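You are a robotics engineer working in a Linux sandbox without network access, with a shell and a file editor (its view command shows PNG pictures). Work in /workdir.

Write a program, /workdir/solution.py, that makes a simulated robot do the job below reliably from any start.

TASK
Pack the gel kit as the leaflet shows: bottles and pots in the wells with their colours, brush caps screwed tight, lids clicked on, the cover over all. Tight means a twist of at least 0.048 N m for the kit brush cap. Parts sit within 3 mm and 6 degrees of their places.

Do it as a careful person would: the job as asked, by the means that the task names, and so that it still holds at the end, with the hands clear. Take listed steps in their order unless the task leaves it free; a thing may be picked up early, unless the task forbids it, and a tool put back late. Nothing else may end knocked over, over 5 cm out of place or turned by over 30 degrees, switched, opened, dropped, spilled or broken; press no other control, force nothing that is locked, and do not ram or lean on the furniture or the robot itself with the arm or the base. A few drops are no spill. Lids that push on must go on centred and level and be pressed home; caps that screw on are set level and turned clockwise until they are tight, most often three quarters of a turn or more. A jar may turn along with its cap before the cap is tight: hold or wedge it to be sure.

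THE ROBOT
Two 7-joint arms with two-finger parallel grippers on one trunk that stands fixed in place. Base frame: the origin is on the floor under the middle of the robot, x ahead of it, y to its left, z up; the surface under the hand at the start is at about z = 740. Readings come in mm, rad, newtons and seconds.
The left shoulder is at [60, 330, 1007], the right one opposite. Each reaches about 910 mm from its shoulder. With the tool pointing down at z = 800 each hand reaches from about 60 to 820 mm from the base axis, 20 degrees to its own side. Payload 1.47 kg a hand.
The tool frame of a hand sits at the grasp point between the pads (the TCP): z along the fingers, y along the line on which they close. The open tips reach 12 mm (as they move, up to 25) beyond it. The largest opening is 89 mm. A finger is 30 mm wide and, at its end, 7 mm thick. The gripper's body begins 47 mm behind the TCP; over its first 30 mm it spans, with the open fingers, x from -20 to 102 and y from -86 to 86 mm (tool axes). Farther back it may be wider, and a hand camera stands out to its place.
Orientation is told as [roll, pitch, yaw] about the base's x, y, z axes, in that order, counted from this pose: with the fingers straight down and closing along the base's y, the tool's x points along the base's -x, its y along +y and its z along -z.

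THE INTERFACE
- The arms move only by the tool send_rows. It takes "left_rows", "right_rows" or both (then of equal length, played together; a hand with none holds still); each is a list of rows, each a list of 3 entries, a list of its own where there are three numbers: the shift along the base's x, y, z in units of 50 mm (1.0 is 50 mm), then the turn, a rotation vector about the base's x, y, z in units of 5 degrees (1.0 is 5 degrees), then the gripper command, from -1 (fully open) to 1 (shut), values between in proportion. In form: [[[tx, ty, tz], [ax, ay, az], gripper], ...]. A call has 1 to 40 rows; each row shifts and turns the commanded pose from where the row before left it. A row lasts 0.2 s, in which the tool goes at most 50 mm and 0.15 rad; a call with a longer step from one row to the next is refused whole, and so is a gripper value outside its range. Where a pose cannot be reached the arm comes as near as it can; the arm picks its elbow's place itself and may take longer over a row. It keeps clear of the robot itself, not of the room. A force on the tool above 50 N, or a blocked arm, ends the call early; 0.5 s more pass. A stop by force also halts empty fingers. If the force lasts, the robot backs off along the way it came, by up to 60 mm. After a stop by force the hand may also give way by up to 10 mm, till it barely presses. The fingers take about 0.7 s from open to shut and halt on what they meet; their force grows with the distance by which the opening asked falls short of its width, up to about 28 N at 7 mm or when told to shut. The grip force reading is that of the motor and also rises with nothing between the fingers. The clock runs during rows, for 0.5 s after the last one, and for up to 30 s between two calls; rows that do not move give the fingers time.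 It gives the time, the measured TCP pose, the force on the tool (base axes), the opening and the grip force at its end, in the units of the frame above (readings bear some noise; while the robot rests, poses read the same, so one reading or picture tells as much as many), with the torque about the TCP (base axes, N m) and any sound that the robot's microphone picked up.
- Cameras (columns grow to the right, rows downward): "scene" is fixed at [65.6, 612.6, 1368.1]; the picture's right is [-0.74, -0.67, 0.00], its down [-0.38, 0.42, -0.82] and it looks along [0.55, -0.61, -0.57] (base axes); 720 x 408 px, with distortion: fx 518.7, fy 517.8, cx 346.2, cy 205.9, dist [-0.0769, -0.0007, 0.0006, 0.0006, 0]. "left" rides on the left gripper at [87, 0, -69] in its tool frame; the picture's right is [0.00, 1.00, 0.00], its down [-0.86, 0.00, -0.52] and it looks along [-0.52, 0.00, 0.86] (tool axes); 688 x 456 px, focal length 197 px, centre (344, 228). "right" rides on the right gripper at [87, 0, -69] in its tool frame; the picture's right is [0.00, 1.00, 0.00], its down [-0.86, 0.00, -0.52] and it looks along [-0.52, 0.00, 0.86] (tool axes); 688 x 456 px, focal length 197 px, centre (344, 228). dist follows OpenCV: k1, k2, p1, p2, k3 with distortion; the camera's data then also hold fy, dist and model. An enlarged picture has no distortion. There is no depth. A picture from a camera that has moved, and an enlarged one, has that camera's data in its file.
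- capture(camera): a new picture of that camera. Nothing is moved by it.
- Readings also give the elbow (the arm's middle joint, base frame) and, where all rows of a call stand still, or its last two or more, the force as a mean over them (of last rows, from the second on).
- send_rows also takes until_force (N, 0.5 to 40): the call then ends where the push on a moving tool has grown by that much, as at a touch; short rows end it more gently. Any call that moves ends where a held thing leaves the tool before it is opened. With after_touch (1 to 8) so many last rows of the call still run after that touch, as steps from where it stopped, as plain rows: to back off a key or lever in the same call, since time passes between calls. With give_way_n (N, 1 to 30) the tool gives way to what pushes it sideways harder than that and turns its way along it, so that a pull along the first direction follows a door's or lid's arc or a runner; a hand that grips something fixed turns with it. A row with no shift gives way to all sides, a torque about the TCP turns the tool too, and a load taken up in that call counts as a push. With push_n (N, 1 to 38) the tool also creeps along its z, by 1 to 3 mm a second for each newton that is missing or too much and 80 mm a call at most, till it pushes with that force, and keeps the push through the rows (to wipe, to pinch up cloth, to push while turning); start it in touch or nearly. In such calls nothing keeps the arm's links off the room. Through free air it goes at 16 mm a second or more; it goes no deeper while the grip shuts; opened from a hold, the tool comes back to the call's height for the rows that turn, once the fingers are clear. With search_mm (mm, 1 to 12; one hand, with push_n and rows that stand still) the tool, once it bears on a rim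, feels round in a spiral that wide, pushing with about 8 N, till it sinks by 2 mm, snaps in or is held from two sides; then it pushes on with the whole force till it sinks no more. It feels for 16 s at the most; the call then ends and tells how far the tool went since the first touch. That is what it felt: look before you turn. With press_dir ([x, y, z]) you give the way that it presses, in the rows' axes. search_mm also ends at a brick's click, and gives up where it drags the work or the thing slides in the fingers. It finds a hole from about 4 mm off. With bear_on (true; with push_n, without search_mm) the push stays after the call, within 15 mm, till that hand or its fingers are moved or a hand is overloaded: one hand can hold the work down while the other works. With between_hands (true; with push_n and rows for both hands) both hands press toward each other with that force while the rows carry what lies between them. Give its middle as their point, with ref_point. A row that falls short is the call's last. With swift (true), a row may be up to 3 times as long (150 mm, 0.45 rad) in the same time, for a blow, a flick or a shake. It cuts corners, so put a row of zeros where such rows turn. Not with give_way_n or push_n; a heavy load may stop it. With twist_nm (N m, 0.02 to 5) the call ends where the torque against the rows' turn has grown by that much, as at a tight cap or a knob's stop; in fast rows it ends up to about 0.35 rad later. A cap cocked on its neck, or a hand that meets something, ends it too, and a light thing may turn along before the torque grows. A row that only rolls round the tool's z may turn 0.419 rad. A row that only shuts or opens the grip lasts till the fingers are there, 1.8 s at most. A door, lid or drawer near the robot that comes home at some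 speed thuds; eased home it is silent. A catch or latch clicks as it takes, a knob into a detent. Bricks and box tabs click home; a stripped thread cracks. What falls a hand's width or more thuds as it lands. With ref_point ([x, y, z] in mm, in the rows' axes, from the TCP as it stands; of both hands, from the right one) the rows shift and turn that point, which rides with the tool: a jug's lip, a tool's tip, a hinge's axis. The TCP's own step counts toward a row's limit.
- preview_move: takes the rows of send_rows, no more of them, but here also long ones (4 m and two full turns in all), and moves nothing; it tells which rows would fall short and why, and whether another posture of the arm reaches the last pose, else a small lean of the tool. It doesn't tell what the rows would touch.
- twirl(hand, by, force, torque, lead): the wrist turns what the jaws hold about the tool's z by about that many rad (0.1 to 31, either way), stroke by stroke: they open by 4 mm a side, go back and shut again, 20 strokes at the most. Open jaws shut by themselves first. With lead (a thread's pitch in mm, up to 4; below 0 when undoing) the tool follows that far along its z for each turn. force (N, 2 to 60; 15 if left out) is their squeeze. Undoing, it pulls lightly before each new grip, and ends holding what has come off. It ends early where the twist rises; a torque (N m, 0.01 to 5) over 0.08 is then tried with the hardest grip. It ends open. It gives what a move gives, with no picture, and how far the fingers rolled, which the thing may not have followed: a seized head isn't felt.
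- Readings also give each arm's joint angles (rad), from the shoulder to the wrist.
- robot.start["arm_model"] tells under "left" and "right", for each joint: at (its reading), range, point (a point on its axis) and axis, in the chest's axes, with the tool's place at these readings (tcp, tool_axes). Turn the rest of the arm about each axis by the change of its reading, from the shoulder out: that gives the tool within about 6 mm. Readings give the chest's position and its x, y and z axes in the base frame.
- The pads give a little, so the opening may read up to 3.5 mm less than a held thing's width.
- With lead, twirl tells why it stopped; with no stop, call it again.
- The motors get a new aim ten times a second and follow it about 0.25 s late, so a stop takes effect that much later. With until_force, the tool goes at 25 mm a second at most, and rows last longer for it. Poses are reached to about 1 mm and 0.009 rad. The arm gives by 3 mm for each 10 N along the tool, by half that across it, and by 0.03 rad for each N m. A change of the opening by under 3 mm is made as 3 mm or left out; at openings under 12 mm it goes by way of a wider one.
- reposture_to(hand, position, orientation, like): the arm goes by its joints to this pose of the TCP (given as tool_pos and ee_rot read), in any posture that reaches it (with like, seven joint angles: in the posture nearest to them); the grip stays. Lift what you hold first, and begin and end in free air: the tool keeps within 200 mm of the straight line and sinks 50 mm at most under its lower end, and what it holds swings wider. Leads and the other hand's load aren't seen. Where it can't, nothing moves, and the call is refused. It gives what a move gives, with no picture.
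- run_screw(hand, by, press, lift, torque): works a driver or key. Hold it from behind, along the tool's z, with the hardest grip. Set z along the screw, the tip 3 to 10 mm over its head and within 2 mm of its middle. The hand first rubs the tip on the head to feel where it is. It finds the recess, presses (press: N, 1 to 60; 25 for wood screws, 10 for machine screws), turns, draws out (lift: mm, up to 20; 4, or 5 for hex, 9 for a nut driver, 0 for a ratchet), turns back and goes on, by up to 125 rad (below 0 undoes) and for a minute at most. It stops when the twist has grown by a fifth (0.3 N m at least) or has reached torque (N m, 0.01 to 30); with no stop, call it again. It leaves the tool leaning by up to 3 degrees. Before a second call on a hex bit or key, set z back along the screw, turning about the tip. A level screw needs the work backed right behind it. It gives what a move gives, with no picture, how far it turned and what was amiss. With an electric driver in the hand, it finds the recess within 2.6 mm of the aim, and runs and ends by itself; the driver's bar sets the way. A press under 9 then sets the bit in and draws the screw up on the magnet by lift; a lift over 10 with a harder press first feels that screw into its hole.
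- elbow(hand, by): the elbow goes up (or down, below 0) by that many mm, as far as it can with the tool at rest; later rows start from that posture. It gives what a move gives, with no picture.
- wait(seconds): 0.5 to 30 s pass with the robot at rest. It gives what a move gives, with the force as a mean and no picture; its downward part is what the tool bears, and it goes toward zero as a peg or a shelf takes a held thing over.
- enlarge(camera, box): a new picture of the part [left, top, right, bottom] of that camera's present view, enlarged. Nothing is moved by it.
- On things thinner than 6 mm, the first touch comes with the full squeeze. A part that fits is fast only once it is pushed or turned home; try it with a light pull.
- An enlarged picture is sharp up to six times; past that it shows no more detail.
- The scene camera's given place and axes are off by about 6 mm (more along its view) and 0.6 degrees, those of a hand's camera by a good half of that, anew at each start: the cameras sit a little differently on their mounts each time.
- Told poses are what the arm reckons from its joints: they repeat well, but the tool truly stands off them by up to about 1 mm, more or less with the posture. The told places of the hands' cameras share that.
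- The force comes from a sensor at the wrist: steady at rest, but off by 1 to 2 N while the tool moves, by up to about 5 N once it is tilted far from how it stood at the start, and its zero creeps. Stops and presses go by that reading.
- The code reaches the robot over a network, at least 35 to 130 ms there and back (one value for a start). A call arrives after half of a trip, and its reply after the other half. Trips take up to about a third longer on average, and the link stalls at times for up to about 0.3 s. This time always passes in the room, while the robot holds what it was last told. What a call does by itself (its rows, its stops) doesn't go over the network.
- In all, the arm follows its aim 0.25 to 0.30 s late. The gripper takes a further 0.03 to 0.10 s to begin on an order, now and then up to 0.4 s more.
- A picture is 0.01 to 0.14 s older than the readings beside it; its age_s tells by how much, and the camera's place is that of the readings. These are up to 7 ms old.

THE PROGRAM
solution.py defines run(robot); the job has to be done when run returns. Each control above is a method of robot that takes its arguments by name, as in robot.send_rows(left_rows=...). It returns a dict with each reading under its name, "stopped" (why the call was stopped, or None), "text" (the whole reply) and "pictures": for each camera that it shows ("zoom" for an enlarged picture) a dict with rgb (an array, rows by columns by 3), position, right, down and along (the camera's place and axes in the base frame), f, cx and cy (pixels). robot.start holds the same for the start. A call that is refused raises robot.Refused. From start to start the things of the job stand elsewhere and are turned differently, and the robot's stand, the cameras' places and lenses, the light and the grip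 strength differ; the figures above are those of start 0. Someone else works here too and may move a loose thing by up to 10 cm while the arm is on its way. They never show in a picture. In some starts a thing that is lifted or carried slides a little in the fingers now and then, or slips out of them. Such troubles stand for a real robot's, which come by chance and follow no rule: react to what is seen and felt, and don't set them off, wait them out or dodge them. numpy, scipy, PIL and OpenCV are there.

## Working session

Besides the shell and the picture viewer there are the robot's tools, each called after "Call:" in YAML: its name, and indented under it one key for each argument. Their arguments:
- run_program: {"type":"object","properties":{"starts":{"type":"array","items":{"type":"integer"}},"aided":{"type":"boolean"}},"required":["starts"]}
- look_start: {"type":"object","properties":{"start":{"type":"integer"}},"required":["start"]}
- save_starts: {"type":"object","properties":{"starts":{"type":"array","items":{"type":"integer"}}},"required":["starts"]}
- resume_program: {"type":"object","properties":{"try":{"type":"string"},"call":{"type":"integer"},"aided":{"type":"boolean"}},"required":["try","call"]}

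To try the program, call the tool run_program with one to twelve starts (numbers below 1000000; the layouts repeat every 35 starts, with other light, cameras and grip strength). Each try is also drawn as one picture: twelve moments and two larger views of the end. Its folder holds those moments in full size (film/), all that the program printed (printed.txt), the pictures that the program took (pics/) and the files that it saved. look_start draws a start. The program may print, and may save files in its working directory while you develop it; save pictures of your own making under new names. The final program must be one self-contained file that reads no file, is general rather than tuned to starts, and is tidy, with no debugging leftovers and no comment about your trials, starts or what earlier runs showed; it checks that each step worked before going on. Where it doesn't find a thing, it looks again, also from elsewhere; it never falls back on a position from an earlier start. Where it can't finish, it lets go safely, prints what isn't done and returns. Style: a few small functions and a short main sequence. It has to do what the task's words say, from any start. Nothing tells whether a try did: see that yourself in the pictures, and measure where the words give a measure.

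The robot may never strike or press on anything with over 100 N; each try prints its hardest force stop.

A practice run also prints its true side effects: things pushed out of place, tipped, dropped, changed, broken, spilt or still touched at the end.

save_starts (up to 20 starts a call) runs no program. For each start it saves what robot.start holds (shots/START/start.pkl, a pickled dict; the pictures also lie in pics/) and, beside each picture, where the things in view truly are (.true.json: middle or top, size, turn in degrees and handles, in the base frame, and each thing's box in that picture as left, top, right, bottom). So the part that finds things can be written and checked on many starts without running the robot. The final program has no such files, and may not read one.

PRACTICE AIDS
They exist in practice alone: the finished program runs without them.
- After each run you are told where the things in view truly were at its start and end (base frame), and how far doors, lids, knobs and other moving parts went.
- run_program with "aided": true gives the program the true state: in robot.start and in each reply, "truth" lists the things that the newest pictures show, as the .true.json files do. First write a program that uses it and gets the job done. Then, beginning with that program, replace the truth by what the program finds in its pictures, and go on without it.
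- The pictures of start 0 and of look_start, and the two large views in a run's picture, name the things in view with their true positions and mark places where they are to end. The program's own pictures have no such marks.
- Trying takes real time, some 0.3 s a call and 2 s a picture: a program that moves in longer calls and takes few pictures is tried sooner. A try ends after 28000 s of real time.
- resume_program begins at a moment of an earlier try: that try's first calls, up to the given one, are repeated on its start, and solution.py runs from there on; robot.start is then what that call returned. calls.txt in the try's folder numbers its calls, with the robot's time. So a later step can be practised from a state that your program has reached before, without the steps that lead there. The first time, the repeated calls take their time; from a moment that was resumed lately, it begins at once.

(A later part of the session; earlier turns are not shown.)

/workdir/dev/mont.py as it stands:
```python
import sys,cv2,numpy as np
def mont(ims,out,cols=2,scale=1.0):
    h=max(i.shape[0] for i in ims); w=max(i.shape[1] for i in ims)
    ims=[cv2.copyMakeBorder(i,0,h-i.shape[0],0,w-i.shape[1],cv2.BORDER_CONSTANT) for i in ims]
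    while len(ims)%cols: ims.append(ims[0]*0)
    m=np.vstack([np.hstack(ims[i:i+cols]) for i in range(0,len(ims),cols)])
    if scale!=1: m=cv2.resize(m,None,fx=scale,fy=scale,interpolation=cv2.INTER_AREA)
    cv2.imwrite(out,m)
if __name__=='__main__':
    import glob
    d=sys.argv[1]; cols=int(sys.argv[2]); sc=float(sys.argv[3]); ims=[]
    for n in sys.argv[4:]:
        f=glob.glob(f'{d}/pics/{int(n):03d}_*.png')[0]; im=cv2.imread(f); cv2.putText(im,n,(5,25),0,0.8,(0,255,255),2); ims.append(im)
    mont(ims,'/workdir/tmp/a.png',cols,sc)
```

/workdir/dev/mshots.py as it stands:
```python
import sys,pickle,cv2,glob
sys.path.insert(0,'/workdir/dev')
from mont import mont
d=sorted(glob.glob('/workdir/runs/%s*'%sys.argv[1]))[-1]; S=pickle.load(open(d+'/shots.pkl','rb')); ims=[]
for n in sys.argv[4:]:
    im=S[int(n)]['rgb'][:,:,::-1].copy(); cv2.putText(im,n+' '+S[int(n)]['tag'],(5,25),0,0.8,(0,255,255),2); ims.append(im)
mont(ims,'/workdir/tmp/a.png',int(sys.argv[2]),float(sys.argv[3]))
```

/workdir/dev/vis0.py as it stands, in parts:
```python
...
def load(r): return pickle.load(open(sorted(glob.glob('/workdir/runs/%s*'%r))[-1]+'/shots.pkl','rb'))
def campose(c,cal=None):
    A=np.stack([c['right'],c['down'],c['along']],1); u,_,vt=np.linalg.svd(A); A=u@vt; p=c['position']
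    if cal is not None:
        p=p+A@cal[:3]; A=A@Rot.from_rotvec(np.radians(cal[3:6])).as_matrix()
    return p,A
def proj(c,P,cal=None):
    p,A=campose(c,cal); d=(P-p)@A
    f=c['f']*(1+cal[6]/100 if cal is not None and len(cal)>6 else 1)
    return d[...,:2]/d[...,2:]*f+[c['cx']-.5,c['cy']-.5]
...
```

View /workdir/start0/pics/000_scene.png

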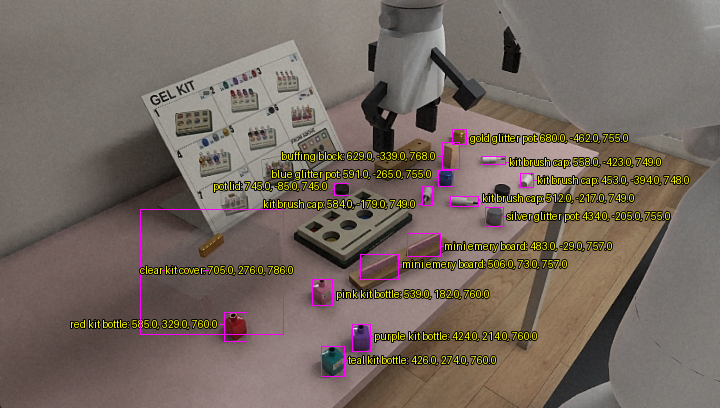

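```bash
cd /workdir; python dev/mshots.py 008 2 0.9 0 1 2 3; cp tmp/a.png tmp/b.png; python dev/mshots.py 008 3 0.7 4 5 6 7 8 9 10 11 12 13; cat shots/0/pics/000_scene.true.json | head -50; cat runs/008_start0/printed.txt | cut -c1-220 | tail -60
```

```text
{"time_s": 0.0, "things": [{"name": "red kit bottle", "centre": [585.0, 329.0, 760.0], "size": [26.0, 26.0, 40.0], "yaw": 0.0, "tilt": 0, "foot_top_z": [740.0, 780.0], "box": [224, 312, 247, 341]}, {"name": "pink kit bottle", "centre": [539.0, 182.0, 760.0], "size": [26.0, 26.0, 40.0], "yaw": -94.0, "tilt": 0, "foot_top_z": [740.0, 780.0], "box": [312, 279, 332, 305]}, {"name": "purple kit bottle", "centre": [424.0, 214.0, 760.0], "size": [26.0, 26.0, 40.0], "yaw": 140.0, "tilt": 0, "foot_top_z": [740.0, 780.0], "box": [352, 324, 370, 351]}, {"name": "teal kit bottle", "centre": [426.0, 274.0, 760.0], "size": [26.0, 26.0, 40.0], "yaw": -95.0, "tilt": 0, "foot_top_z": [740.0, 780.0], "box": [321, 346, 344, 376]}, {"name": "gold glitter pot", "centre": [680.0, -462.0, 755.0], "size": [32.0, 32.0, 30.0], "yaw": -138.0, "tilt": 0, "foot_top_z": [740.0, 770.0], "box": [452, 129, 466, 144]}, {"name": "silver glitter pot", "centre": [434.0, -205.0, 755.0], "size": [32.0, 32.0, 30.0], "yaw": 15.0, "tilt": 0, "foot_top_z": [740.0, 770.0], "box": [485, 207, 503, 226]}, {"name": "blue glitter pot", "centre": [591.0, -265.0, 755.0], "size": [32.0, 32.0, 30.0], "yaw": -81.0, "tilt": 0, "foot_top_z": [740.0, 770.0], "box": [438, 170, 453, 186]}, {"name": "buffing block", "centre": [629.0, -339.0, 768.0], "size": [24.0, 24.0, 55.0], "yaw": 86.0, "tilt": 0, "foot_top_z": [740.0, 795.0], "box": [442, 142, 459, 169]}, {"name": "mini emery board", "centre": [506.0, 73.0, 757.0], "size": [80.0, 4.0, 26.0], "yaw": -103.0, "tilt": 0, "foot_top_z":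 [744.0, 770.0], "box": [360, 254, 398, 279]}, {"name": "mini emery board", "centre": [483.0, -29.0, 757.0], "size": [80.0, 4.0, 26.0], "yaw": -103.0, "tilt": 0, "foot_top_z": [744.0, 770.0], "box": [407, 233, 440, 256]}, {"name": "clear kit cover", "centre": [705.0, 276.0, 786.0], "size": [204.0, 134.0, 92.0], "yaw": 101.0, "tilt": 0, "foot_top_z": [740.0, 832.0], "box": [140, 209, 283, 334]}, {"name": "kit brush cap", "centre": [453.0, -394.0, 748.0], "size": [18.0, 18.0, 59.0], "yaw": -172.0, "tilt": 90, "foot_top_z": [737.0, 760.0], "box": [520, 173, 533, 187]}, {"name": "kit brush cap", "centre": [512.0, -217.0, 749.0], "size": [18.0, 18.0, 59.0], "yaw": 120.0, "tilt": 90, "foot_top_z": [736.0, 761.0], "box": [450, 196, 478, 206]}, {"name": "kit brush cap", "centre": [558.0, -423.0, 749.0], "size": [18.0, 18.0, 59.0], "yaw": -44.0, "tilt": 90, "foot_top_z": [737.0, 760.0], "box": [481, 156, 505, 164]}, {"name": "kit brush cap", "centre": [584.0, -179.0, 749.0], "size": [18.0, 18.0, 59.0], "yaw": -155.0, "tilt": 90, "foot_top_z": [737.0, 760.0], "box": [422, 186, 432, 205]}, {"name": "pot lid", "centre": [745.0, -85.0, 745.0], "size": [35.0, 35.0, 11.0], "yaw": 34.0, "tilt": 0, "foot_top_z": [740.0, 751.0], "box": [334, 183, 349, 195]}]}left grip -0.98 gap 88.4 0.1 F [-0.1 -0.1  0.1] p [520.6  59.9 930.2] []
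left grip 0.32 gap 30.4 0.1 F [-0.1  0.  -0.2] p [520.6  59.9 930.2] []
left grip 0.32 gap 30.4 0.2 F [ 0.2  0.1 -0.2] p [520.   59.9 930.2] []
left grip -0.98 gap 88.0 0.0 F [ 0.1  0.1 -0.1] p [520.   60.  930.2] []
right grip -0.08 gap 48.1 0.2 F [-1.1 -1.8  0.3] p [ 479.7 -130.3  990.2] []
r go (433.0 -204.5 900.0) (0 0 180) err (-0.5 -0.7 0.2) (0.1 -0.1 0.3) F (-0.6 0.4 0.0) q (0.27 0.91 0.11) t 193.8 []
r go (433.0 -204.5 781.0) (0 0 180) err (-0.6 -0.6 -0.2) (0.4 -0.2 -0.1) F (-0.9 0.9 0.1) q (-0.33 0.53 0.57) t 195.2 []
right grip 0.46 gap 31.7 27.0 F [-1.   0.9  0. ] p [ 432.7 -205.2  781. ] []
r go (433.0 -204.5 830.0) (0 0 180) err (-1.1 -0.3 0.4) (0.2 0.0 -0.0) F (-0.7 1.0 -0.6) q (0.06 0.66 0.28) t 198.3 []
r go (624.3 24.6 830.0) (0 0 180) err (-0.3 -0.7 -0.8) (0.4 0.0 -0.1) F (-0.7 0.6 -0.7) q (-0.60 1.19 0.85) t 200.4 []
r go (624.3 24.6 814.0) (0 0 180) err (-1.6 -0.6 -0.1) (0.3 0.0 0.0) F (-0.8 0.6 -0.6) q (-0.63 1.17 0.86) t 201.4 []
r go (625.8 24.6 790.0) (0 0 180) err (-1.5 -0.7 3.0) (0.3 0.0 0.0) F (-0.8 0.2 0.4) q (-0.64 1.13 0.87) t 204.1 ['stopped in row 9 (right hand): touch']
r search (624.5 19.1 793.1) (-0.2 0.9 181.0) F (6.3 4.2 5.5) T (-0.08 -0.22 0.02) gap 31.7 27.4 t 221.4 ['the right tool went since the first touch: [0.1, -5.0, 0.1]']
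   truth [([626.0, 19.0, 767.0], 16.0, 1)]
right grip 0.05 gap 42.5 0.2 F [-0.5  0.8  0.1] p [624.4  19.2 793. ] []
r go (624.3 24.6 860.0) (-0 1 181) err (-5.0 -1.8 -6.5) (0.3 -1.1 0.5) F (-0.8 0.5 -0.3) q (-0.56 1.22 0.81) t 224.1 []
   truth [([626.0, 20.0, 767.0], 16.0, 0)]
right grip -0.13 gap 50.4 0.0 F [-0.7  0.5 -0.5] p [619.1  22.9 853.4] []
r go (475.8 -318.3 860.0) (-0 1 181) err (-6.2 -2.5 -7.4) (0.2 -1.1 0.5) F (-0.7 0.9 -0.1) q (0.04 0.74 -0.03) t 227.9 []
r go (475.8 -318.3 766.0) (-0 1 181) err (-5.6 -2.7 -3.0) (0.2 -1.3 0.5) F (-0.5 0.5 0.3) q (-0.42 0.51 0.30) t 229.4 ['stops so far: 1, the hardest at 50 N', 'stopped in row 3 (right hand): the force on the tool passed 
right grip 0.41 gap 34.0 27.5 F [-2.9  0.4  5.4] p [ 470.7 -320.6  764.7] ['stops so far: 1, the hardest at 50 N']
r go (475.8 -318.3 830.0) (-0 1 181) err (-6.3 -2.2 -0.6) (0.1 -1.4 0.5) F (-0.9 0.4 0.3) q (-0.07 0.68 0.05) t 232.7 ['stops so far: 1, the hardest at 50 N']
r go (624.3 24.6 830.0) (-0 1 181) err (-5.1 -3.1 -0.9) (0.3 -1.3 0.5) F (-0.4 0.5 -0.3) q (-0.55 1.17 0.81) t 235.1 ['stops so far: 1, the hardest at 50 N']
r go (624.3 24.6 815.0) (-0 1 181) err (-5.1 -2.1 -0.2) (0.3 -1.2 0.5) F (-0.6 0.7 0.2) q (-0.59 1.15 0.82) t 236.0 ['stops so far: 1, the hardest at 50 N']
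r go (624.3 24.6 795.0) (-0 1 181) err (-5.0 -2.0 10.9) (0.2 -1.3 0.5) F (-0.6 0.9 0.3) q (-0.59 1.13 0.82) t 237.8 ['stops so far: 1, the hardest at 50 N', 'stopped in row 5 (right hand): touch']
r still (619.3 22.6 805.9) (0.0 -0.4 181.5) F (-0.5 0.7 0.0) T (-0.11 -0.09 0.00) gap 34.0 27.4 t 239.1 ['stops so far: 1, the hardest at 50 N']
right grip 0.05 gap 41.9 0.0 F [-0.5  0.6 -0.3] p [619.3  22.6 805.9] ['stops so far: 1, the hardest at 50 N']
r go (624.3 24.6 835.0) (-0 1 181) err (-5.8 -2.6 -0.5) (0.2 -1.3 0.6) F (-0.4 0.4 -0.5) q (-0.56 1.18 0.81) t 241.2 ['stops so far: 1, the hardest at 50 N']
right grip 0.68 gap 14.0 0.1 F [-0.4  0.6 -0.1] p [619.   22.2 835.3] ['stops so far: 1, the hardest at 50 N']
r go (624.3 24.6 800.0) (-0 1 181) err (-5.5 -1.7 12.2) (0.2 -1.3 0.5) F (-0.6 0.3 0.9) q (-0.57 1.14 0.82) t 245.3 ['stops so far: 1, the hardest at 50 N', 'stopped in row 11 (right hand): touch']
r still (618.9 22.8 812.3) (0.0 -0.4 181.5) F (-0.6 0.4 0.6) T (-0.06 -0.10 0.00) gap 14.0 0.1 t 246.6 ['stops so far: 1, the hardest at 50 N']
r go (624.3 24.6 811.2) (-0 1 181) err (-5.3 -1.7 0.9) (0.2 -1.2 0.5) F (-0.5 0.3 1.9) q (-0.57 1.14 0.82) t 247.5 ['stops so far: 1, the hardest at 50 N']
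r go (624.3 24.6 810.2) (-0 1 181) err (-5.3 -1.6 1.8) (0.2 -1.2 0.5) F (-1.1 -0.1 3.6) q (-0.57 1.14 0.82) t 248.3 ['stops so far: 1, the hardest at 50 N']
r go (624.3 24.6 809.2) (-0 1 181) err (-5.3 -1.7 2.8) (0.1 -1.1 0.5) F (-0.8 0.6 4.8) q (-0.57 1.13 0.82) t 249.2 ['stops so far: 1, the hardest at 50 N']
r go (624.3 24.6 808.2) (-0 1 181) err (-5.2 -1.7 3.7) (0.1 -1.0 0.5) F (-1.0 0.2 5.9) q (-0.57 1.13 0.82) t 250.1 ['stops so far: 1, the hardest at 50 N']
r go (624.3 24.6 807.2) (-0 1 181) err (-5.1 -1.6 4.6) (0.1 -1.0 0.5) F (-1.5 -0.3 7.2) q (-0.57 1.13 0.82) t 251.1 ['stops so far: 1, the hardest at 50 N']
r go (624.3 24.6 806.2) (-0 1 181) err (-5.0 -1.3 5.7) (0.1 -1.0 0.5) F (-1.9 -0.5 8.6) q (-0.57 1.13 0.82) t 251.9 ['stops so far: 1, the hardest at 50 N']
r go (624.3 24.6 805.2) (-0 1 181) err (-4.7 -1.1 6.7) (0.1 -1.0 0.5) F (-2.3 -1.2 9.9) q (-0.58 1.13 0.82) t 252.8 ['stops so far: 1, the hardest at 50 N']
r go (624.3 24.6 804.2) (-0 1 181) err (-4.6 -1.2 7.6) (0.1 -1.0 0.5) F (-2.4 -1.2 10.1) q (-0.58 1.13 0.82) t 253.7 ['stops so far: 1, the hardest at 50 N']
r go (624.3 24.6 803.2) (-0 1 181) err (-4.6 -1.3 8.6) (-0.1 -0.9 0.5) F (-2.2 -1.0 11.3) q (-0.58 1.13 0.82) t 254.6 ['stops so far: 1, the hardest at 50 N']
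r go (624.3 24.6 802.2) (-0 1 181) err (-4.5 -1.2 9.5) (0.1 -0.9 0.4) F (-3.1 -1.5 13.0) q (-0.58 1.13 0.82) t 255.4 ['stops so far: 1, the hardest at 50 N']
r go (624.3 24.6 801.2) (-0 1 181) err (-4.2 -1.4 10.1) (0.1 -0.8 0.4) F (-3.5 -1.8 13.8) q (-0.58 1.13 0.82) t 256.3 ['stops so far: 1, the hardest at 50 N']
r go (624.3 24.6 800.2) (-0 1 181) err (-4.1 -1.3 11.0) (0.1 -0.8 0.4) F (-4.3 -2.2 15.4) q (-0.58 1.13 0.82) t 257.2 ['stops so far: 1, the hardest at 50 N']
r go (624.3 24.6 799.2) (-0 1 181) err (-4.3 -1.5 11.1) (0.1 -0.9 0.4) F (-5.1 -3.1 15.9) q (-0.58 1.13 0.82) t 258.1 ['heard: snap', 'stops so far: 1, the hardest at 50 N']
r go (624.3 24.6 798.2) (-0 1 181) err (-4.3 -1.5 12.1) (0.1 -0.8 0.4) F (-5.1 -3.1 17.0) q (-0.58 1.13 0.82) t 259.0 ['stops so far: 1, the hardest at 50 N']
r go (624.3 24.6 830.0) (-0 1 181) err (-5.6 -2.7 -0.3) (0.2 -1.3 0.5) F (-0.9 0.7 0.4) q (-0.55 1.17 0.81) t 260.0 ['stops so far: 1, the hardest at 50 N']
right grip -0.13 gap 50.0 0.0 F [-0.7  0.6  0. ] p [618.8  22.  830.1] ['stops so far: 1, the hardest at 50 N']
```

View /workdir/tmp/b.png

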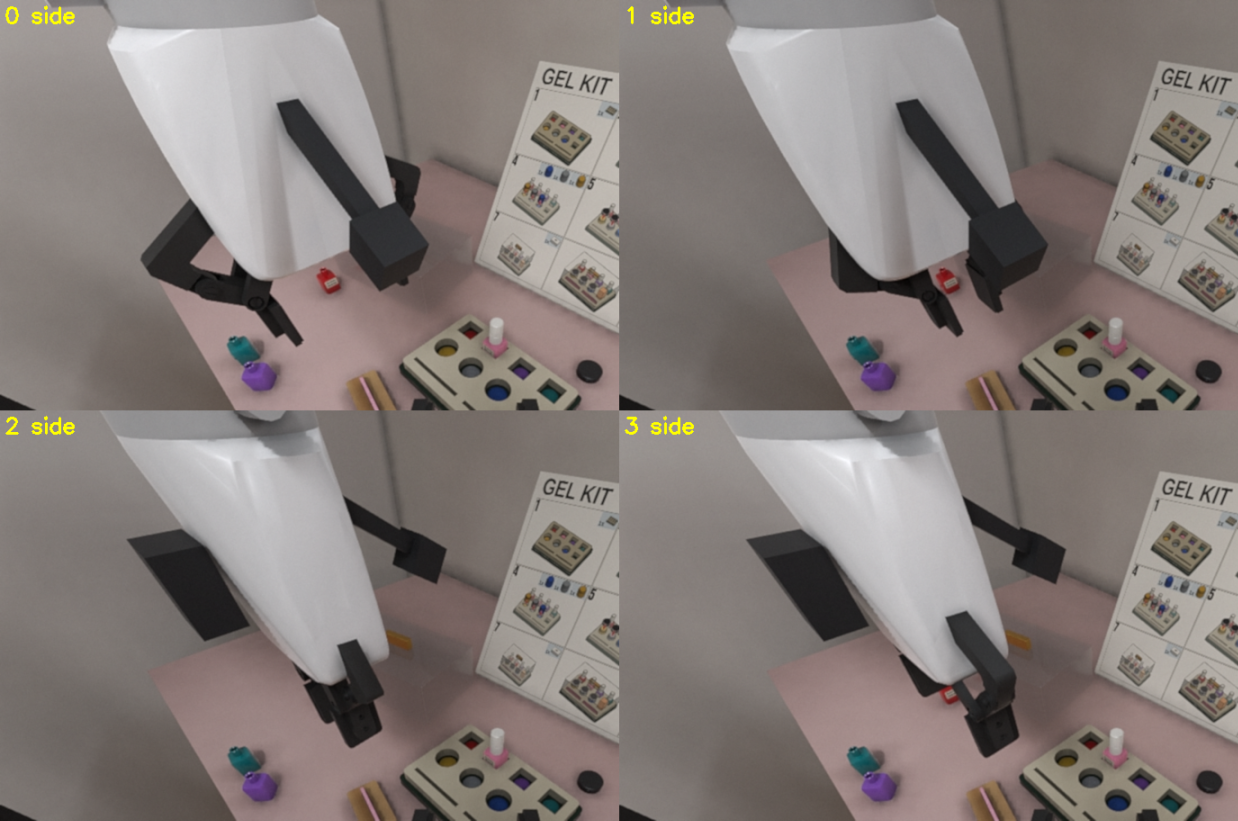

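View /workdir/tmp/a.png

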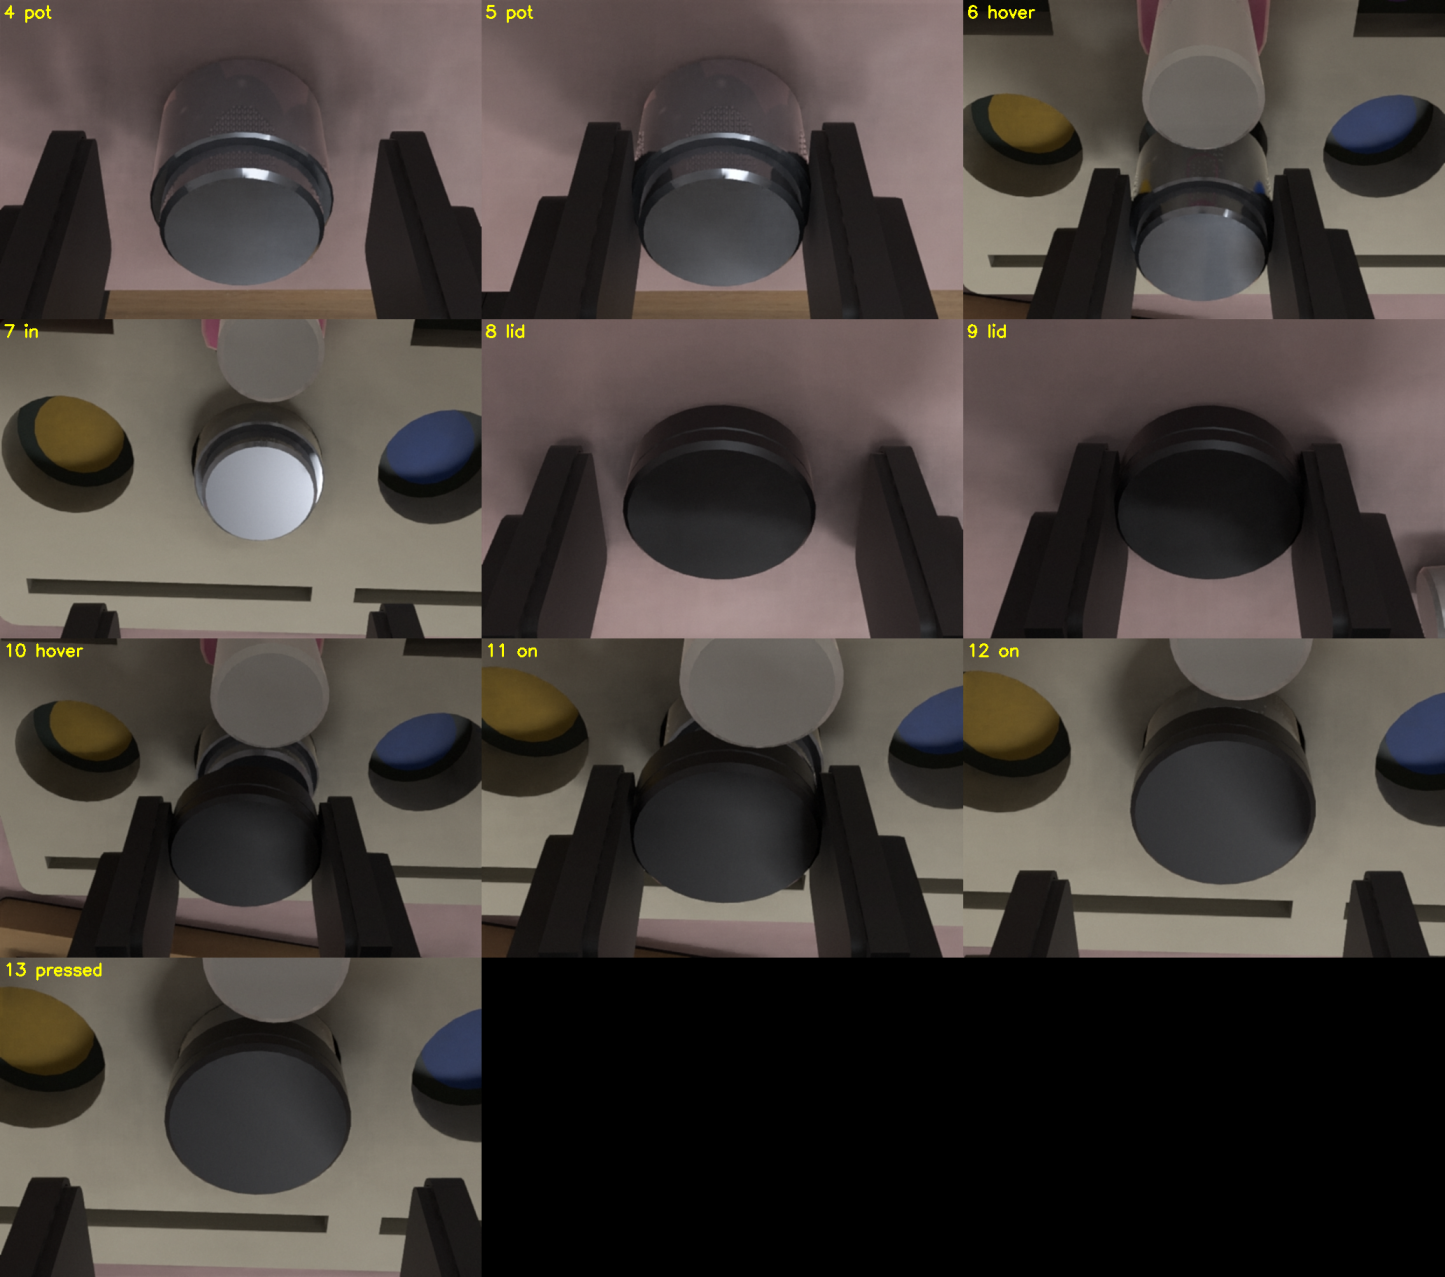

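```bash
cd /workdir; grep -h "commanded pose now" -r runs/*/ --include=*.txt | head -3; head -c 1500 runs/008_start0/calls.txt; cat > tmp/s1.py <<'E'
import pickle,numpy as np,json,glob
np.set_printoptions(linewidth=200,suppress=True,precision=1)
for i in range(35):
    d=pickle.load(open(f'shots/{i}/start.pkl','rb'))
    names={}
    for f in glob.glob(f'shots/{i}/pics/*.true.json'):
        for t in json.load(open(f))['things']: names[(t['name'],tuple(t['centre']))]=t
    print(i,np.array(d['left_tool_pos']),np.degrees(d['left_ee_rot']),np.array(d['right_tool_pos']),np.degrees(d['right_ee_rot']),len(names),round(d['left_joint angles'][6],2),round(d['right_joint angles'][6],2),np.array(d['chest position']))
print(d.keys()); print(d['arm_model']['left'])
E
python tmp/s1.py
```

```text
STOP stopped in row 7 (left hand): the force on the tool changed by as much as was asked; the commanded pose now lies on the row's line, as far along as the tool got
l go [480 420 745] [ -0.  -0. 180.] err [ 0.3 -0.1  7.5] [ 0.   0.1 -0.1] F [0.  0.2 0.1] q [-0.03  0.29 -0.17  2.4   0.1   0.46 -0.29] t 12.2 ["stopped in row 7 (left hand): the force on the tool changed by as much as was asked; the commanded pose now lies on the row's line, as far along as the tool got"]
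STOP stopped in row 6 (left hand): the force on the tool changed by as much as was asked; the commanded pose now lies on the row's line, as far along as the tool got
1 5.3 s send_rows
2 6.5 s send_rows
3 8.1 s wait
4 9.0 s send_rows
5 10.1 s send_rows
6 12.2 s send_rows
7 13.5 s send_rows
8 14.4 s send_rows
9 15.4 s send_rows
10 16.3 s send_rows
11 18.1 s send_rows
12 19.4 s send_rows
13 20.2 s send_rows
14 21.3 s send_rows
15 22.2 s send_rows
16 23.7 s send_rows
17 25.0 s send_rows
18 25.9 s send_rows
19 27.0 s send_rows
20 27.9 s send_rows
21 29.3 s send_rows
22 30.6 s send_rows
23 31.5 s send_rows
24 32.6 s send_rows
25 33.5 s send_rows
26 34.9 s send_rows
27 36.1 s send_rows
28 37.0 s send_rows
29 38.1 s send_rows
30 39.0 s send_rows
31 40.3 s send_rows
32 41.6 s send_rows
33 42.6 s send_rows
34 43.7 s send_rows
35 44.6 s send_rows
36 45.9 s send_rows
37 47.2 s send_rows
38 48.1 s send_rows
39 49.2 s send_rows
40 50.1 s send_rows
41 51.5 s send_rows
42 52.8 s send_rows
43 53.7 s send_rows
44 55.0 s send_rows
45 56.0 s send_rows
46 57.9 s send_rows
47 59.2 s send_rows
48 60.5 s send_rows
49 60.6 s enlarge
50 62.4 s send_rows
51 62.5 s enlarge
52 63.8 s send_rows
53 65.4 s send_rows
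54 67.1 s send_rows
55 69.2 s send_rows
56 69.4 s enlarge
57 72.0 s send_rows
58 73.3 s send_rows
59 73.4 s enlarge
60 74.5 s send_rows
61 75.6 s send_rows
62 78.9 s send_rows
63 80.2 s send_rows
64 86.2 s send_rows
65 87.5 s send_rows
66 89.2 s send_rows
67 90.0 s send_rows
68 90.9 s send_rows
69 91.8 s send_rows
70 92.6 s send_rows
71 93.5 s send_rows
72 94.4 s send_rows
73 95.3 s send_rows
74 96.1 s send_rows
75 97.0 s send_rows
76 97.9 s send_rows
77 98.0 [ 454.7   86.2 1042.9] [0. 0. 0.] [ 490.5 -339.  1033.6] [0. 0. 0.] 16 -2.59 2.77 [   0.1   -0.1 1007. ]
1 [ 368.5  133.4 1075.8] [-0.1  0.   0.1] [ 434.  -158.6 1034.1] [-0.1  0.   0. ] 16 -2.42 -2.45 [  -0.1    0.1 1007.1]
2 [445.4 125.6 998.8] [0. 0. 0.] [ 403.  -228.3 1050.2] [-0.2 -0.1  0.1] 16 -2.63 -2.42 [   0.2    0.1 1007.1]
3 [445.3 125.3 987.5] [ 0.   0.  -0.1] [ 361.3 -288.4 1086.5] [0.  0.  0.1] 16 -2.63 -2.43 [  -0.    -0.2 1006.9]
4 [ 480.6  119.8 1001.8] [-0.1  0.   0.1] [ 386.9 -254.3 1091.8] [ 0.  -0.2  0. ] 16 -2.68 -2.43 [   0.    0. 1007.]
5 [ 449.3  111.1 1039.9] [ 0.1  0.  -0.1] [ 402.  -230.8 1040.8] [ 0.  -0.1 -0.1] 16 -2.62 -2.41 [   0.1   -0.  1006.9]
6 [ 414.3  206.7 1073.7] [-0.1  0.   0.1] [ 433.7 -161.7 1069. ] [ 0.  -0.1 -0.1] 16 -2.72 -2.44 [   0.1    0.  1007. ]
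7 [ 383.8   76.7 1090.8] [0. 0. 0.] [ 390.5 -248.6 1091.7] [ 0.  -0.1 -0.1] 16 -2.47 -2.43 [  -0.1    0.2 1006.8]
8 [540.5  23.  982.8] [ 0.   0.  -0.1] [ 459.3 -364.9 1066.8] [0. 0. 0.] 16 -2.46 2.79 [   0.    -0.1 1007. ]
9 [ 432.   166.2 1072.3] [0. 0. 0.] [ 548.1 -293.2  986.9] [ 0.  -0.1 -0.1] 16 -2.67 -2.61 [   0.   -0. 1007.]
10 [ 412.8  209.2 1065.8] [0. 0. 0.] [ 420.3 -193.4 1030.7] [0. 0. 0.] 16 -2.72 -2.42 [   0.    -0.1 1007.1]
11 [ 437.6  148.8 1007.9] [ 0.   0.  -0.1] [ 552.4 -245.4  990.8] [ 0.   0.  -0.1] 16 -2.65 -2.54 [   0.     0.1 1007. ]
12 [ 375.5  109.9 1066.5] [ 0.1  0.  -0.1] [ 392.1 -245.2 1092.1] [ 0.2 -0.2 -0.1] 16 -2.41 -2.43 [   0.     0.1 1006.8]
13 [ 440.3  142.4 1006.5] [0. 0. 0.] [ 477.5 -299.2 1031. ] [0. 0. 0.] 16 -2.65 -2.79 [  -0.1    0.  1006.9]
14 [ 419.6  194.8 1029. ] [ 0.1  0.  -0.1] [ 435.1 -159.7  994.1] [-0.2 -0.2  0. ] 16 -2.7 -2.45 [   0.1   -0.  1007. ]
15 [ 462.3   24.6 1001. ] [ 0.  -0.2 -0.1] [ 455.6 -415.5 1088.4] [0. 0. 0.] 16 -2.48 2.7 [   0.1   -0.1 1007. ]
16 [480.2 119.7 985.1] [ 0.  -0.1 -0.1] [ 406.  -222.1 1068.7] [0. 0. 0.] 16 -2.68 -2.43 [  -0.    -0.1 1007. ]
17 [ 387.8   53.7 1091.5] [0. 0. 0.] [ 463.5 -307.5 1035.9] [0. 0. 0.] 16 -2.45 -2.77 [  -0.     0.2 1006.9]
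18 [ 427.1  178.2 1072.2] [0. 0. 0.] [ 472.6 -208.8 1002.8] [0. 0. 0.] 16 -2.69 -2.42 [  -0.     0.1 1007.1]
19 [ 437.7  151.7 1004.9] [ 0.  -0.1 -0.1] [ 576.1 -309.5  999.7] [ 0.  -0.1 -0.1] 16 -2.66 -2.57 [   0.3   -0.  1007. ]
20 [ 371.   127.9 1070.5] [ 0.  -0.1  0. ] [ 360.4 -154.5 1089. ] [ 0.  -0.1 -0.1] 16 -2.46 -2.44 [   0.1    0.  1006.9]
21 [ 443.8  130.6 1006.7] [0. 0. 0.] [ 366.5 -282.6 1078.9] [0. 0. 0.] 16 -2.63 -2.43 [   0.     0.1 1007.1]
22 [ 372.   121.9 1081.1] [-0.1 -0.1 -0.1] [ 406.7 -220.6 1091.6] [0. 0. 0.] 16 -2.42 -2.42 [  -0.     0.1 1007. ]
23 [ 429.   174.4 1078.1] [-0.1 -0.1  0. ] [ 424.2 -185.5 1048.9] [ 0.   0.  -0.1] 16 -2.68 -2.42 [   0.1   -0.1 1006.8]
24 [ 435.6  156.5 1011.1] [0. 0. 0.] [ 431.3 -280.2 1061.5] [-0.2  0.1  0.1] 16 -2.66 -2.41 [  -0.1   -0.  1007.1]
25 [ 416.7  202.1 1011.9] [0.1 0.  0.1] [ 498.1 -112.2 1010.7] [0. 0. 0.] 16 -2.51 -2.67 [  -0.1    0.1 1006.9]
26 [ 420.   194.1 1035.9] [0.  0.1 0. ] [ 431.4 -167.3  998.5] [0. 0. 0.] 16 -2.7 -2.44 [  -0.    0. 1007.]
27 [ 376.7  106.8 1071.1] [0. 0. 0.] [ 588.5 -301.3  982.4] [0. 0. 0.] 16 -2.46 -2.64 [   0.    -0.2 1007. ]
28 [ 409.7  214.5 1089.8] [0. 0. 0.] [ 596.7 -294.4 1000.6] [0. 0. 0.] 16 -2.73 -2.62 [  -0.2   -0.2 1006.8]
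29 [ 385.4   70.2 1056.4] [0. 0. 0.] [ 467.  -340.6 1044.6] [0. 0. 0.] 16 -2.46 2.75 [  -0.1    0.1 1007. ]
30 [ 390.8   24.7 1091.5] [0. 0. 0.] [ 408.7 -343.4 1060.8] [0. 0. 0.] 16 -2.41 2.67 [   0.1    0.  1006.9]
31 [ 430.1  171.3 1025.9] [0. 0. 0.] [ 444.  -131.6  986. ] [ 0.   0.  -0.1] 16 -2.68 -2.62 [   0.     0.2 1007. ]
32 [ 411.9  210.7 1050.5] [0. 0. 0.] [ 439.8 -145.1  995.4] [-0.3 -0.1  0.2] 16 -2.72 -2.48 [   0.1   -0.2 1007. ]
33 [436.1 280.  994.5] [0. 0. 0.] [ 444.4 -128.6 1042.8] [0. 0. 0.] 16 -2.91 -2.62 [  -0.1   -0.  1007. ]
34 [ 421.3  191.5 1049.1] [ 0.  -0.1 -0.2] [ 436.6 -154.4  988.9] [ 0.   0.  -0.1] 16 -2.7 -2.46 [  -0.2   -0.  1007. ]
dict_keys(['stopped', 'text', 'clock', 'left_tool_pos', 'left_ee_rot', 'left_force', 'left_torque', 'left_finger_gap', 'left_grip_force', 'left_joint angles', 'left_elbow', 'right_tool_pos', 'right_ee_rot', 'right_force', 'right_torque', 'right_finger_gap', 'right_grip_force', 'right_joint angles', 'right_elbow', 'chest position', 'chest axes', 'pictures', 'arm_model'])
{'at': [0.67684, -0.3269, -0.26442, 2.12407, -0.08727, 1.33343, -2.69845], 'range': [[-3.05433, 3.05433], [-2.02458, 2.05949], [-3.05433, 3.05433], [-0.05236, 3.15905], [-3.05433, 3.05433], [-1.65806, 3.10669], [-3.05433, 3.05433]], 'point': [[60.0, 330.0, 0.0], [60.0, 330.0, 0.0], [-13.4, 388.9, 277.5], [32.7, 369.6, 293.8], [352.2, 224.1, 288.7], [352.2, 224.1, 288.7], [420.9, 191.4, 191.8]], 'axis': [[0.0, 0.0, -1.0], [0.6263, 0.7796, 0.0], [0.2503, -0.2011, -0.947], [0.4116, 0.9075, -0.0839], [-0.8771, 0.4194, 0.234], [0.4316, 0.9021, 0.0008], [-0.0014, -0.0002, 1.0]], 'slides': [False, False, False, False, False, False, False], 'tcp': [421.1, 191.4, 42.0], 'tool_axes': [[-1.0, 0.0032, -0.0014], [0.0032, 1.0, 0.0002], [0.0014, 0.0002, -1.0]]}
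```

```bash
cd /workdir; cat > tmp/g1.py <<'E'
import sys; sys.path.insert(0,'/workdir/dev')
from vis0 import *
from mont import mont
import itertools
S=load('008'); cal=pickle.load(open('tmp/cal0.pkl','rb'))
def boxes(w):
    tip=-29.6+np.sqrt(55**2-(w/2-9)**2); h=w/2
    B=[]
    for s in (1,-1):
        B+=[((-15,15),(s*h,s*(h+7.5)),(tip-20,tip)),((-15,15),(s*h,s*(h+14)),(tip-40,tip-20)),((-12,12),(s*h,s*(h+42)),(-100,tip-48))]
    B+=[((-22,22),(-40,40),(-80,-47)),((-40,40),(-45,45),(-220,-80)),((65,108),(-17,17),(-100,-55))]
    return B
ims=[]
for c in S[:4]:
    im=cv2.resize(c['rgb'][:,:,::-1],None,fx=1.4,fy=1.4,interpolation=cv2.INTER_CUBIC)
    im=(255*(im/255.)**.6).astype('u1')
    for b in boxes(c['lgap']):
        P=np.array(list(itertools.product(*b)),float)@c['lR'].T+c['lp']; u=((proj(c,P,cal['right'])+.5)*1.4).astype(int)
        for i in range(8):
            for k in (1,2,4):
                if i&k: cv2.line(im,tuple(u[i]),tuple(u[i^k]),(0,255,0),1)
    ims.append(im[:,50:800])
mont(ims,'tmp/a.png',2,1.0)
E
python tmp/g1.py
```

```text
(no output)
```

View /workdir/tmp/a.png

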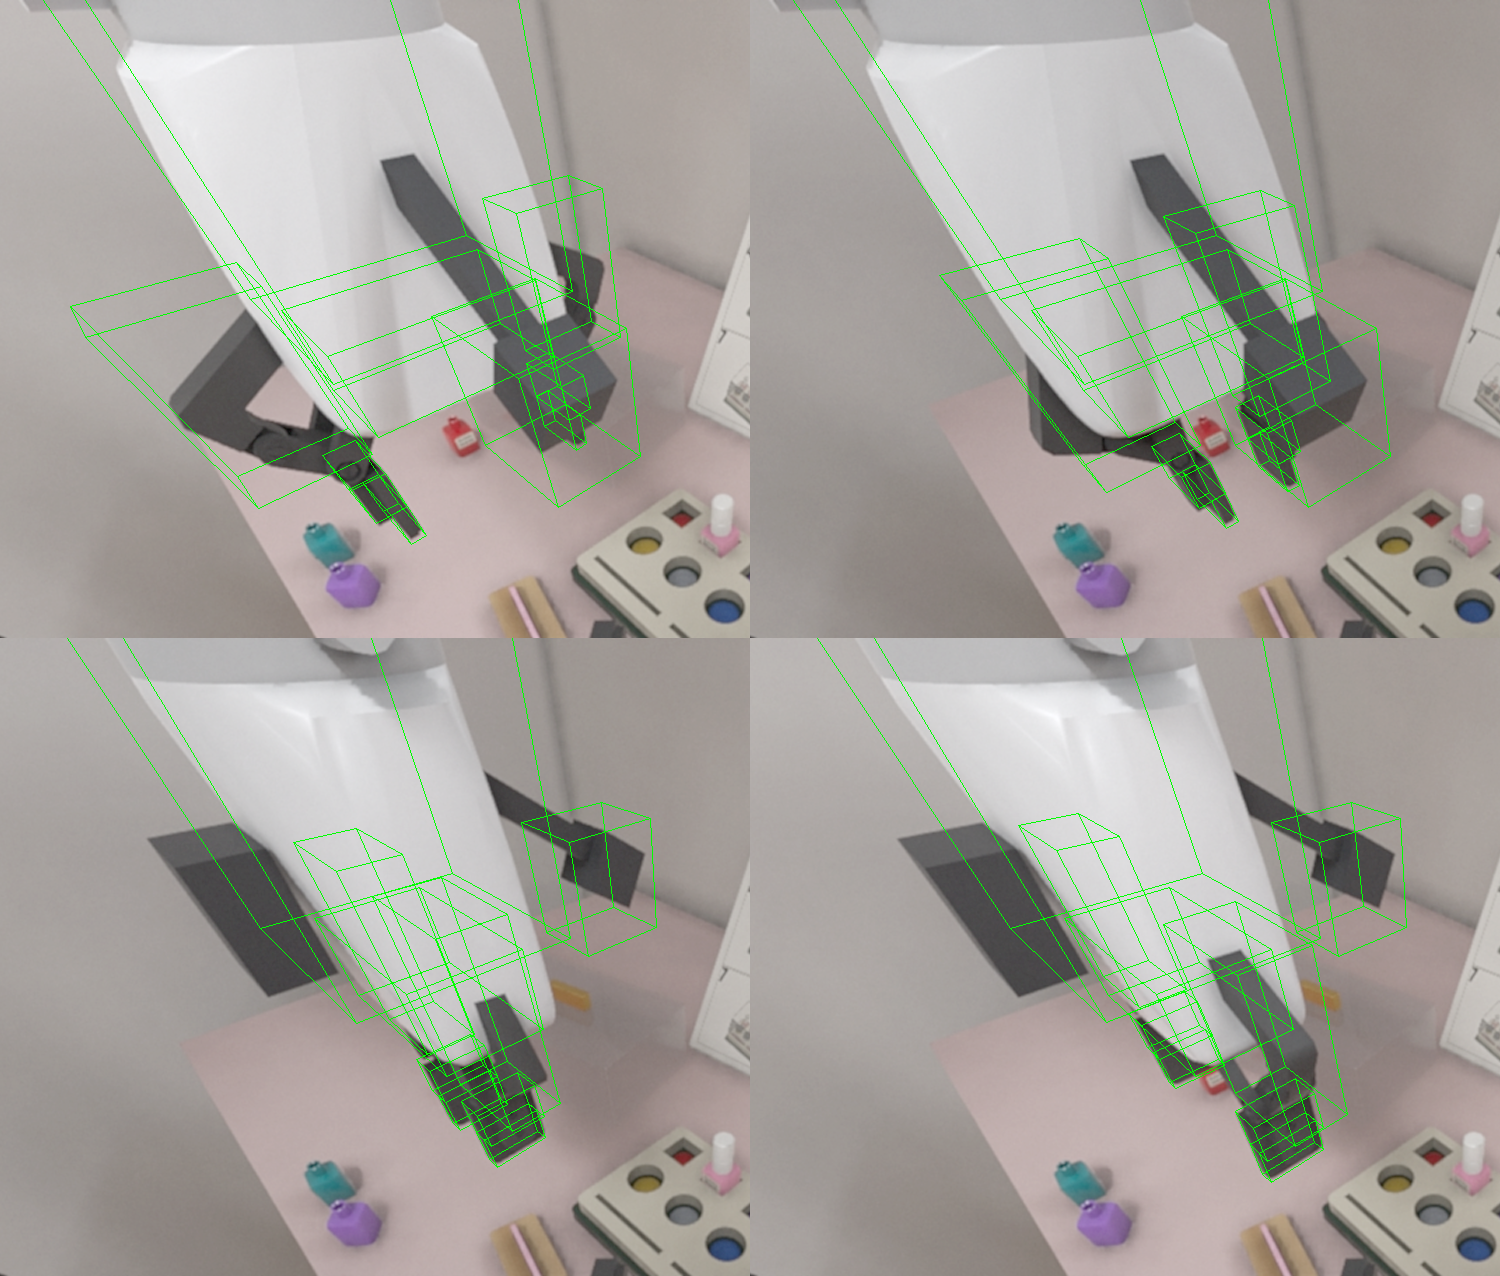

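```bash
cd /workdir; cat > tmp/g2.py <<'E'
import sys; sys.path.insert(0,'/workdir/dev')
from vis0 import *
S=load('008'); cal=pickle.load(open('tmp/cal0.pkl','rb'))
c=S[2]; p,A=campose(c,cal['right'])
for name,(x,y) in dict(bo=(268,996),to_far=(148,838),to_near=(185,868),bi=(337,973),ti=(280,850),ti_far=(235,825),camtip=(630,907),cam2=(645,853)).items():
    u=np.array([(x+50)/1.4,(y-638)/1.4]); d=A@np.r_[(u-[c['cx'],c['cy']])/c['f'],1]
    o=c['lR'].T@(p-c['lp']); d=c['lR'].T@d
    print(name,[ (o+d*(yy-o[1])/d[1]).round(0) for yy in (-25,-12,0,12,25)])
E
python tmp/g2.py
cat > tmp/tf.py <<'E'
import sys; sys.path.insert(0,'/workdir/dev')
from vis0 import *
from mont import mont
def template(s):
    x,y=np.meshgrid(np.arange(-115,115.1,s),np.arange(-115,115.1,s),indexing='ij')
    def f(x,y):
        t=np.where((abs(x)<63)&(abs(y)<98),1.,np.where((abs(x)<70)&(abs(y)<105),0,.6))
        for k in (-72,-24,24,72):
            t[(abs(x-40)<13.6)&(abs(y-k)<13.6)]=.2; t[np.hypot(x+6,y-k)<16]=.2
        t[(abs(x+48)<2.7)&(abs(abs(y)-47)<41)]=.2
        return t
    return x,y,f
def find(c,s=3):
    X,Y=np.meshgrid(np.arange(200,950,s),np.arange(-350,350,s),indexing='ij')
    u=proj(c,np.stack([X,Y,0*X+766.6],-1)).astype('f4')
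    im=cv2.remap(c['rgb'][:,:,1].astype('f4'),u[...,0],u[...,1],cv2.INTER_LINEAR,borderMode=cv2.BORDER_REPLICATE)
    im=np.log(im+8); im=im-cv2.GaussianBlur(im,(0,0),4)
    x,y,f=template(s); best=(-1,)
    for a in range(-180,180,3):
        co,si=np.cos(np.radians(a)),np.sin(np.radians(a)); t=f(co*x+si*y,-si*x+co*y).astype('f4'); t=cv2.GaussianBlur(t,(0,0),.7)-cv2.GaussianBlur(t,(0,0),4)
        m=cv2.matchTemplate(im,t,cv2.TM_CCOEFF_NORMED); i,j=np.unravel_index(m.argmax(),m.shape); h=len(t)//2
        best=max(best,(round(float(m.max()),2),int(X[i+h,j+h]),int(Y[i+h,j+h]),a))
    return best
for i in range(35):
    d=pickle.load(open(f'shots/{i}/start.pkl','rb'))
    print(i,[find(d['pictures'][k]) for k in('left','right')])
E
time python tmp/tf.py
```

```text
bo [array([-53., -25., -65.]), array([-53., -12., -71.]), array([-54.,   0., -76.]), array([-54.,  12., -81.]), array([-55.,  25., -87.])]
to_far [array([ -54.,  -25., -116.]), array([ -54.,  -12., -119.]), array([ -55.,   -0., -121.]), array([ -55.,   12., -124.]), array([ -55.,   25., -127.])]
to_near [array([ -50.,  -25., -107.]), array([ -51.,  -12., -111.]), array([ -51.,    0., -114.]), array([ -52.,   12., -117.]), array([ -53.,   25., -120.])]
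bi [array([-27., -25., -65.]), array([-29., -12., -71.]), array([-31.,   0., -76.]), array([-33.,  12., -81.]), array([-35.,  25., -86.])]
ti [array([ -23.,  -25., -107.]), array([ -25.,  -12., -110.]), array([ -27.,    0., -113.]), array([ -29.,   12., -116.]), array([ -31.,   25., -119.])]
ti_far [array([ -31.,  -25., -115.]), array([ -33.,  -12., -118.]), array([ -34.,    0., -121.]), array([ -36.,   12., -123.]), array([ -38.,   25., -126.])]
camtip [array([126., -25., -48.]), array([115., -12., -54.]), array([106.,   0., -60.]), array([ 96.,  12., -66.]), array([ 86.,  25., -73.])]
cam2 [array([139., -25., -71.]), array([128., -12., -77.]), array([118.,   0., -81.]), array([108.,  12., -86.]), array([ 97.,  25., -91.])]
0 [(0.56, 632, -2, 0), (0.54, 629, -2, 0)]
1 [(0.58, 623, 1, 0), (0.49, 629, 4, 0)]
2 [(0.47, 635, -56, 0), (0.5, 632, -53, 0)]
3 [(0.43, 680, -2, 0), (0.34, 800, 187, -54)]
4 [(0.55, 635, 1, 0), (0.46, 629, -2, 0)]
5 [(0.62, 581, -98, 0), (0.59, 575, -104, 0)]
6 [(0.58, 626, 4, 0), (0.57, 626, -5, 0)]
7 [(0.61, 629, -53, 0), (0.5, 632, -50, 0)]
8 [(0.49, 734, -53, 0), (0.38, 731, -5, 0)]
9 [(0.57, 671, 49, 0), (0.54, 686, 49, 0)]
10 [(0.73, 482, 145, 0), (0.63, 482, 151, 0)]
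11 [(0.62, 575, 97, 0), (0.68, 581, 100, 0)]
12 [(0.59, 575, -44, 0), (0.55, 575, -50, 0)]
13 [(0.55, 629, 4, 0), (0.51, 629, 1, 0)]
14 [(0.61, 581, 55, 0), (0.48, 581, 52, 0)]
15 [(0.57, 581, -50, 0), (0.6, 578, -50, 0)]
16 [(0.63, 581, -5, 0), (0.43, 581, 4, 0)]
17 [(0.79, 428, -95, 0), (0.77, 431, -104, 0)]
18 [(0.62, 524, 100, 0), (0.6, 527, 100, 0)]
19 [(0.63, 578, 4, 0), (0.7, 581, -2, 0)]
20 [(0.57, 635, 103, 0), (0.38, 623, 106, 0)]
21 [(0.57, 575, -50, 0), (0.52, 572, -59, 0)]
22 [(0.61, 578, 43, 0), (0.58, 575, 49, 0)]
23 [(0.54, 683, 49, 0), (0.39, 674, 49, 0)]
24 [(0.6, 578, 1, 0), (0.52, 575, 1, 0)]
25 [(0.59, 578, 52, 0), (0.68, 575, 55, 0)]
26 [(0.63, 575, 55, 0), (0.5, 578, 46, 0)]
27 [(0.63, 575, 49, 0), (0.68, 572, 55, 0)]
28 [(0.56, 623, 52, 0), (0.67, 626, 49, 0)]
29 [(0.57, 629, -56, 0), (0.5, 629, -50, 0)]
30 [(0.68, 524, -56, 0), (0.57, 533, -56, 0)]
31 [(0.54, 629, 49, 0), (0.43, 635, 52, 0)]
32 [(0.65, 578, 49, 0), (0.48, 575, 55, 0)]
33 [(0.46, 629, 103, 0), (0.55, 629, 85, 0)]
34 [(0.66, 581, 49, 0), (0.48, 578, 52, 0)]
real	0m8.659s
user	0m8.568s
sys	0m0.193s
```

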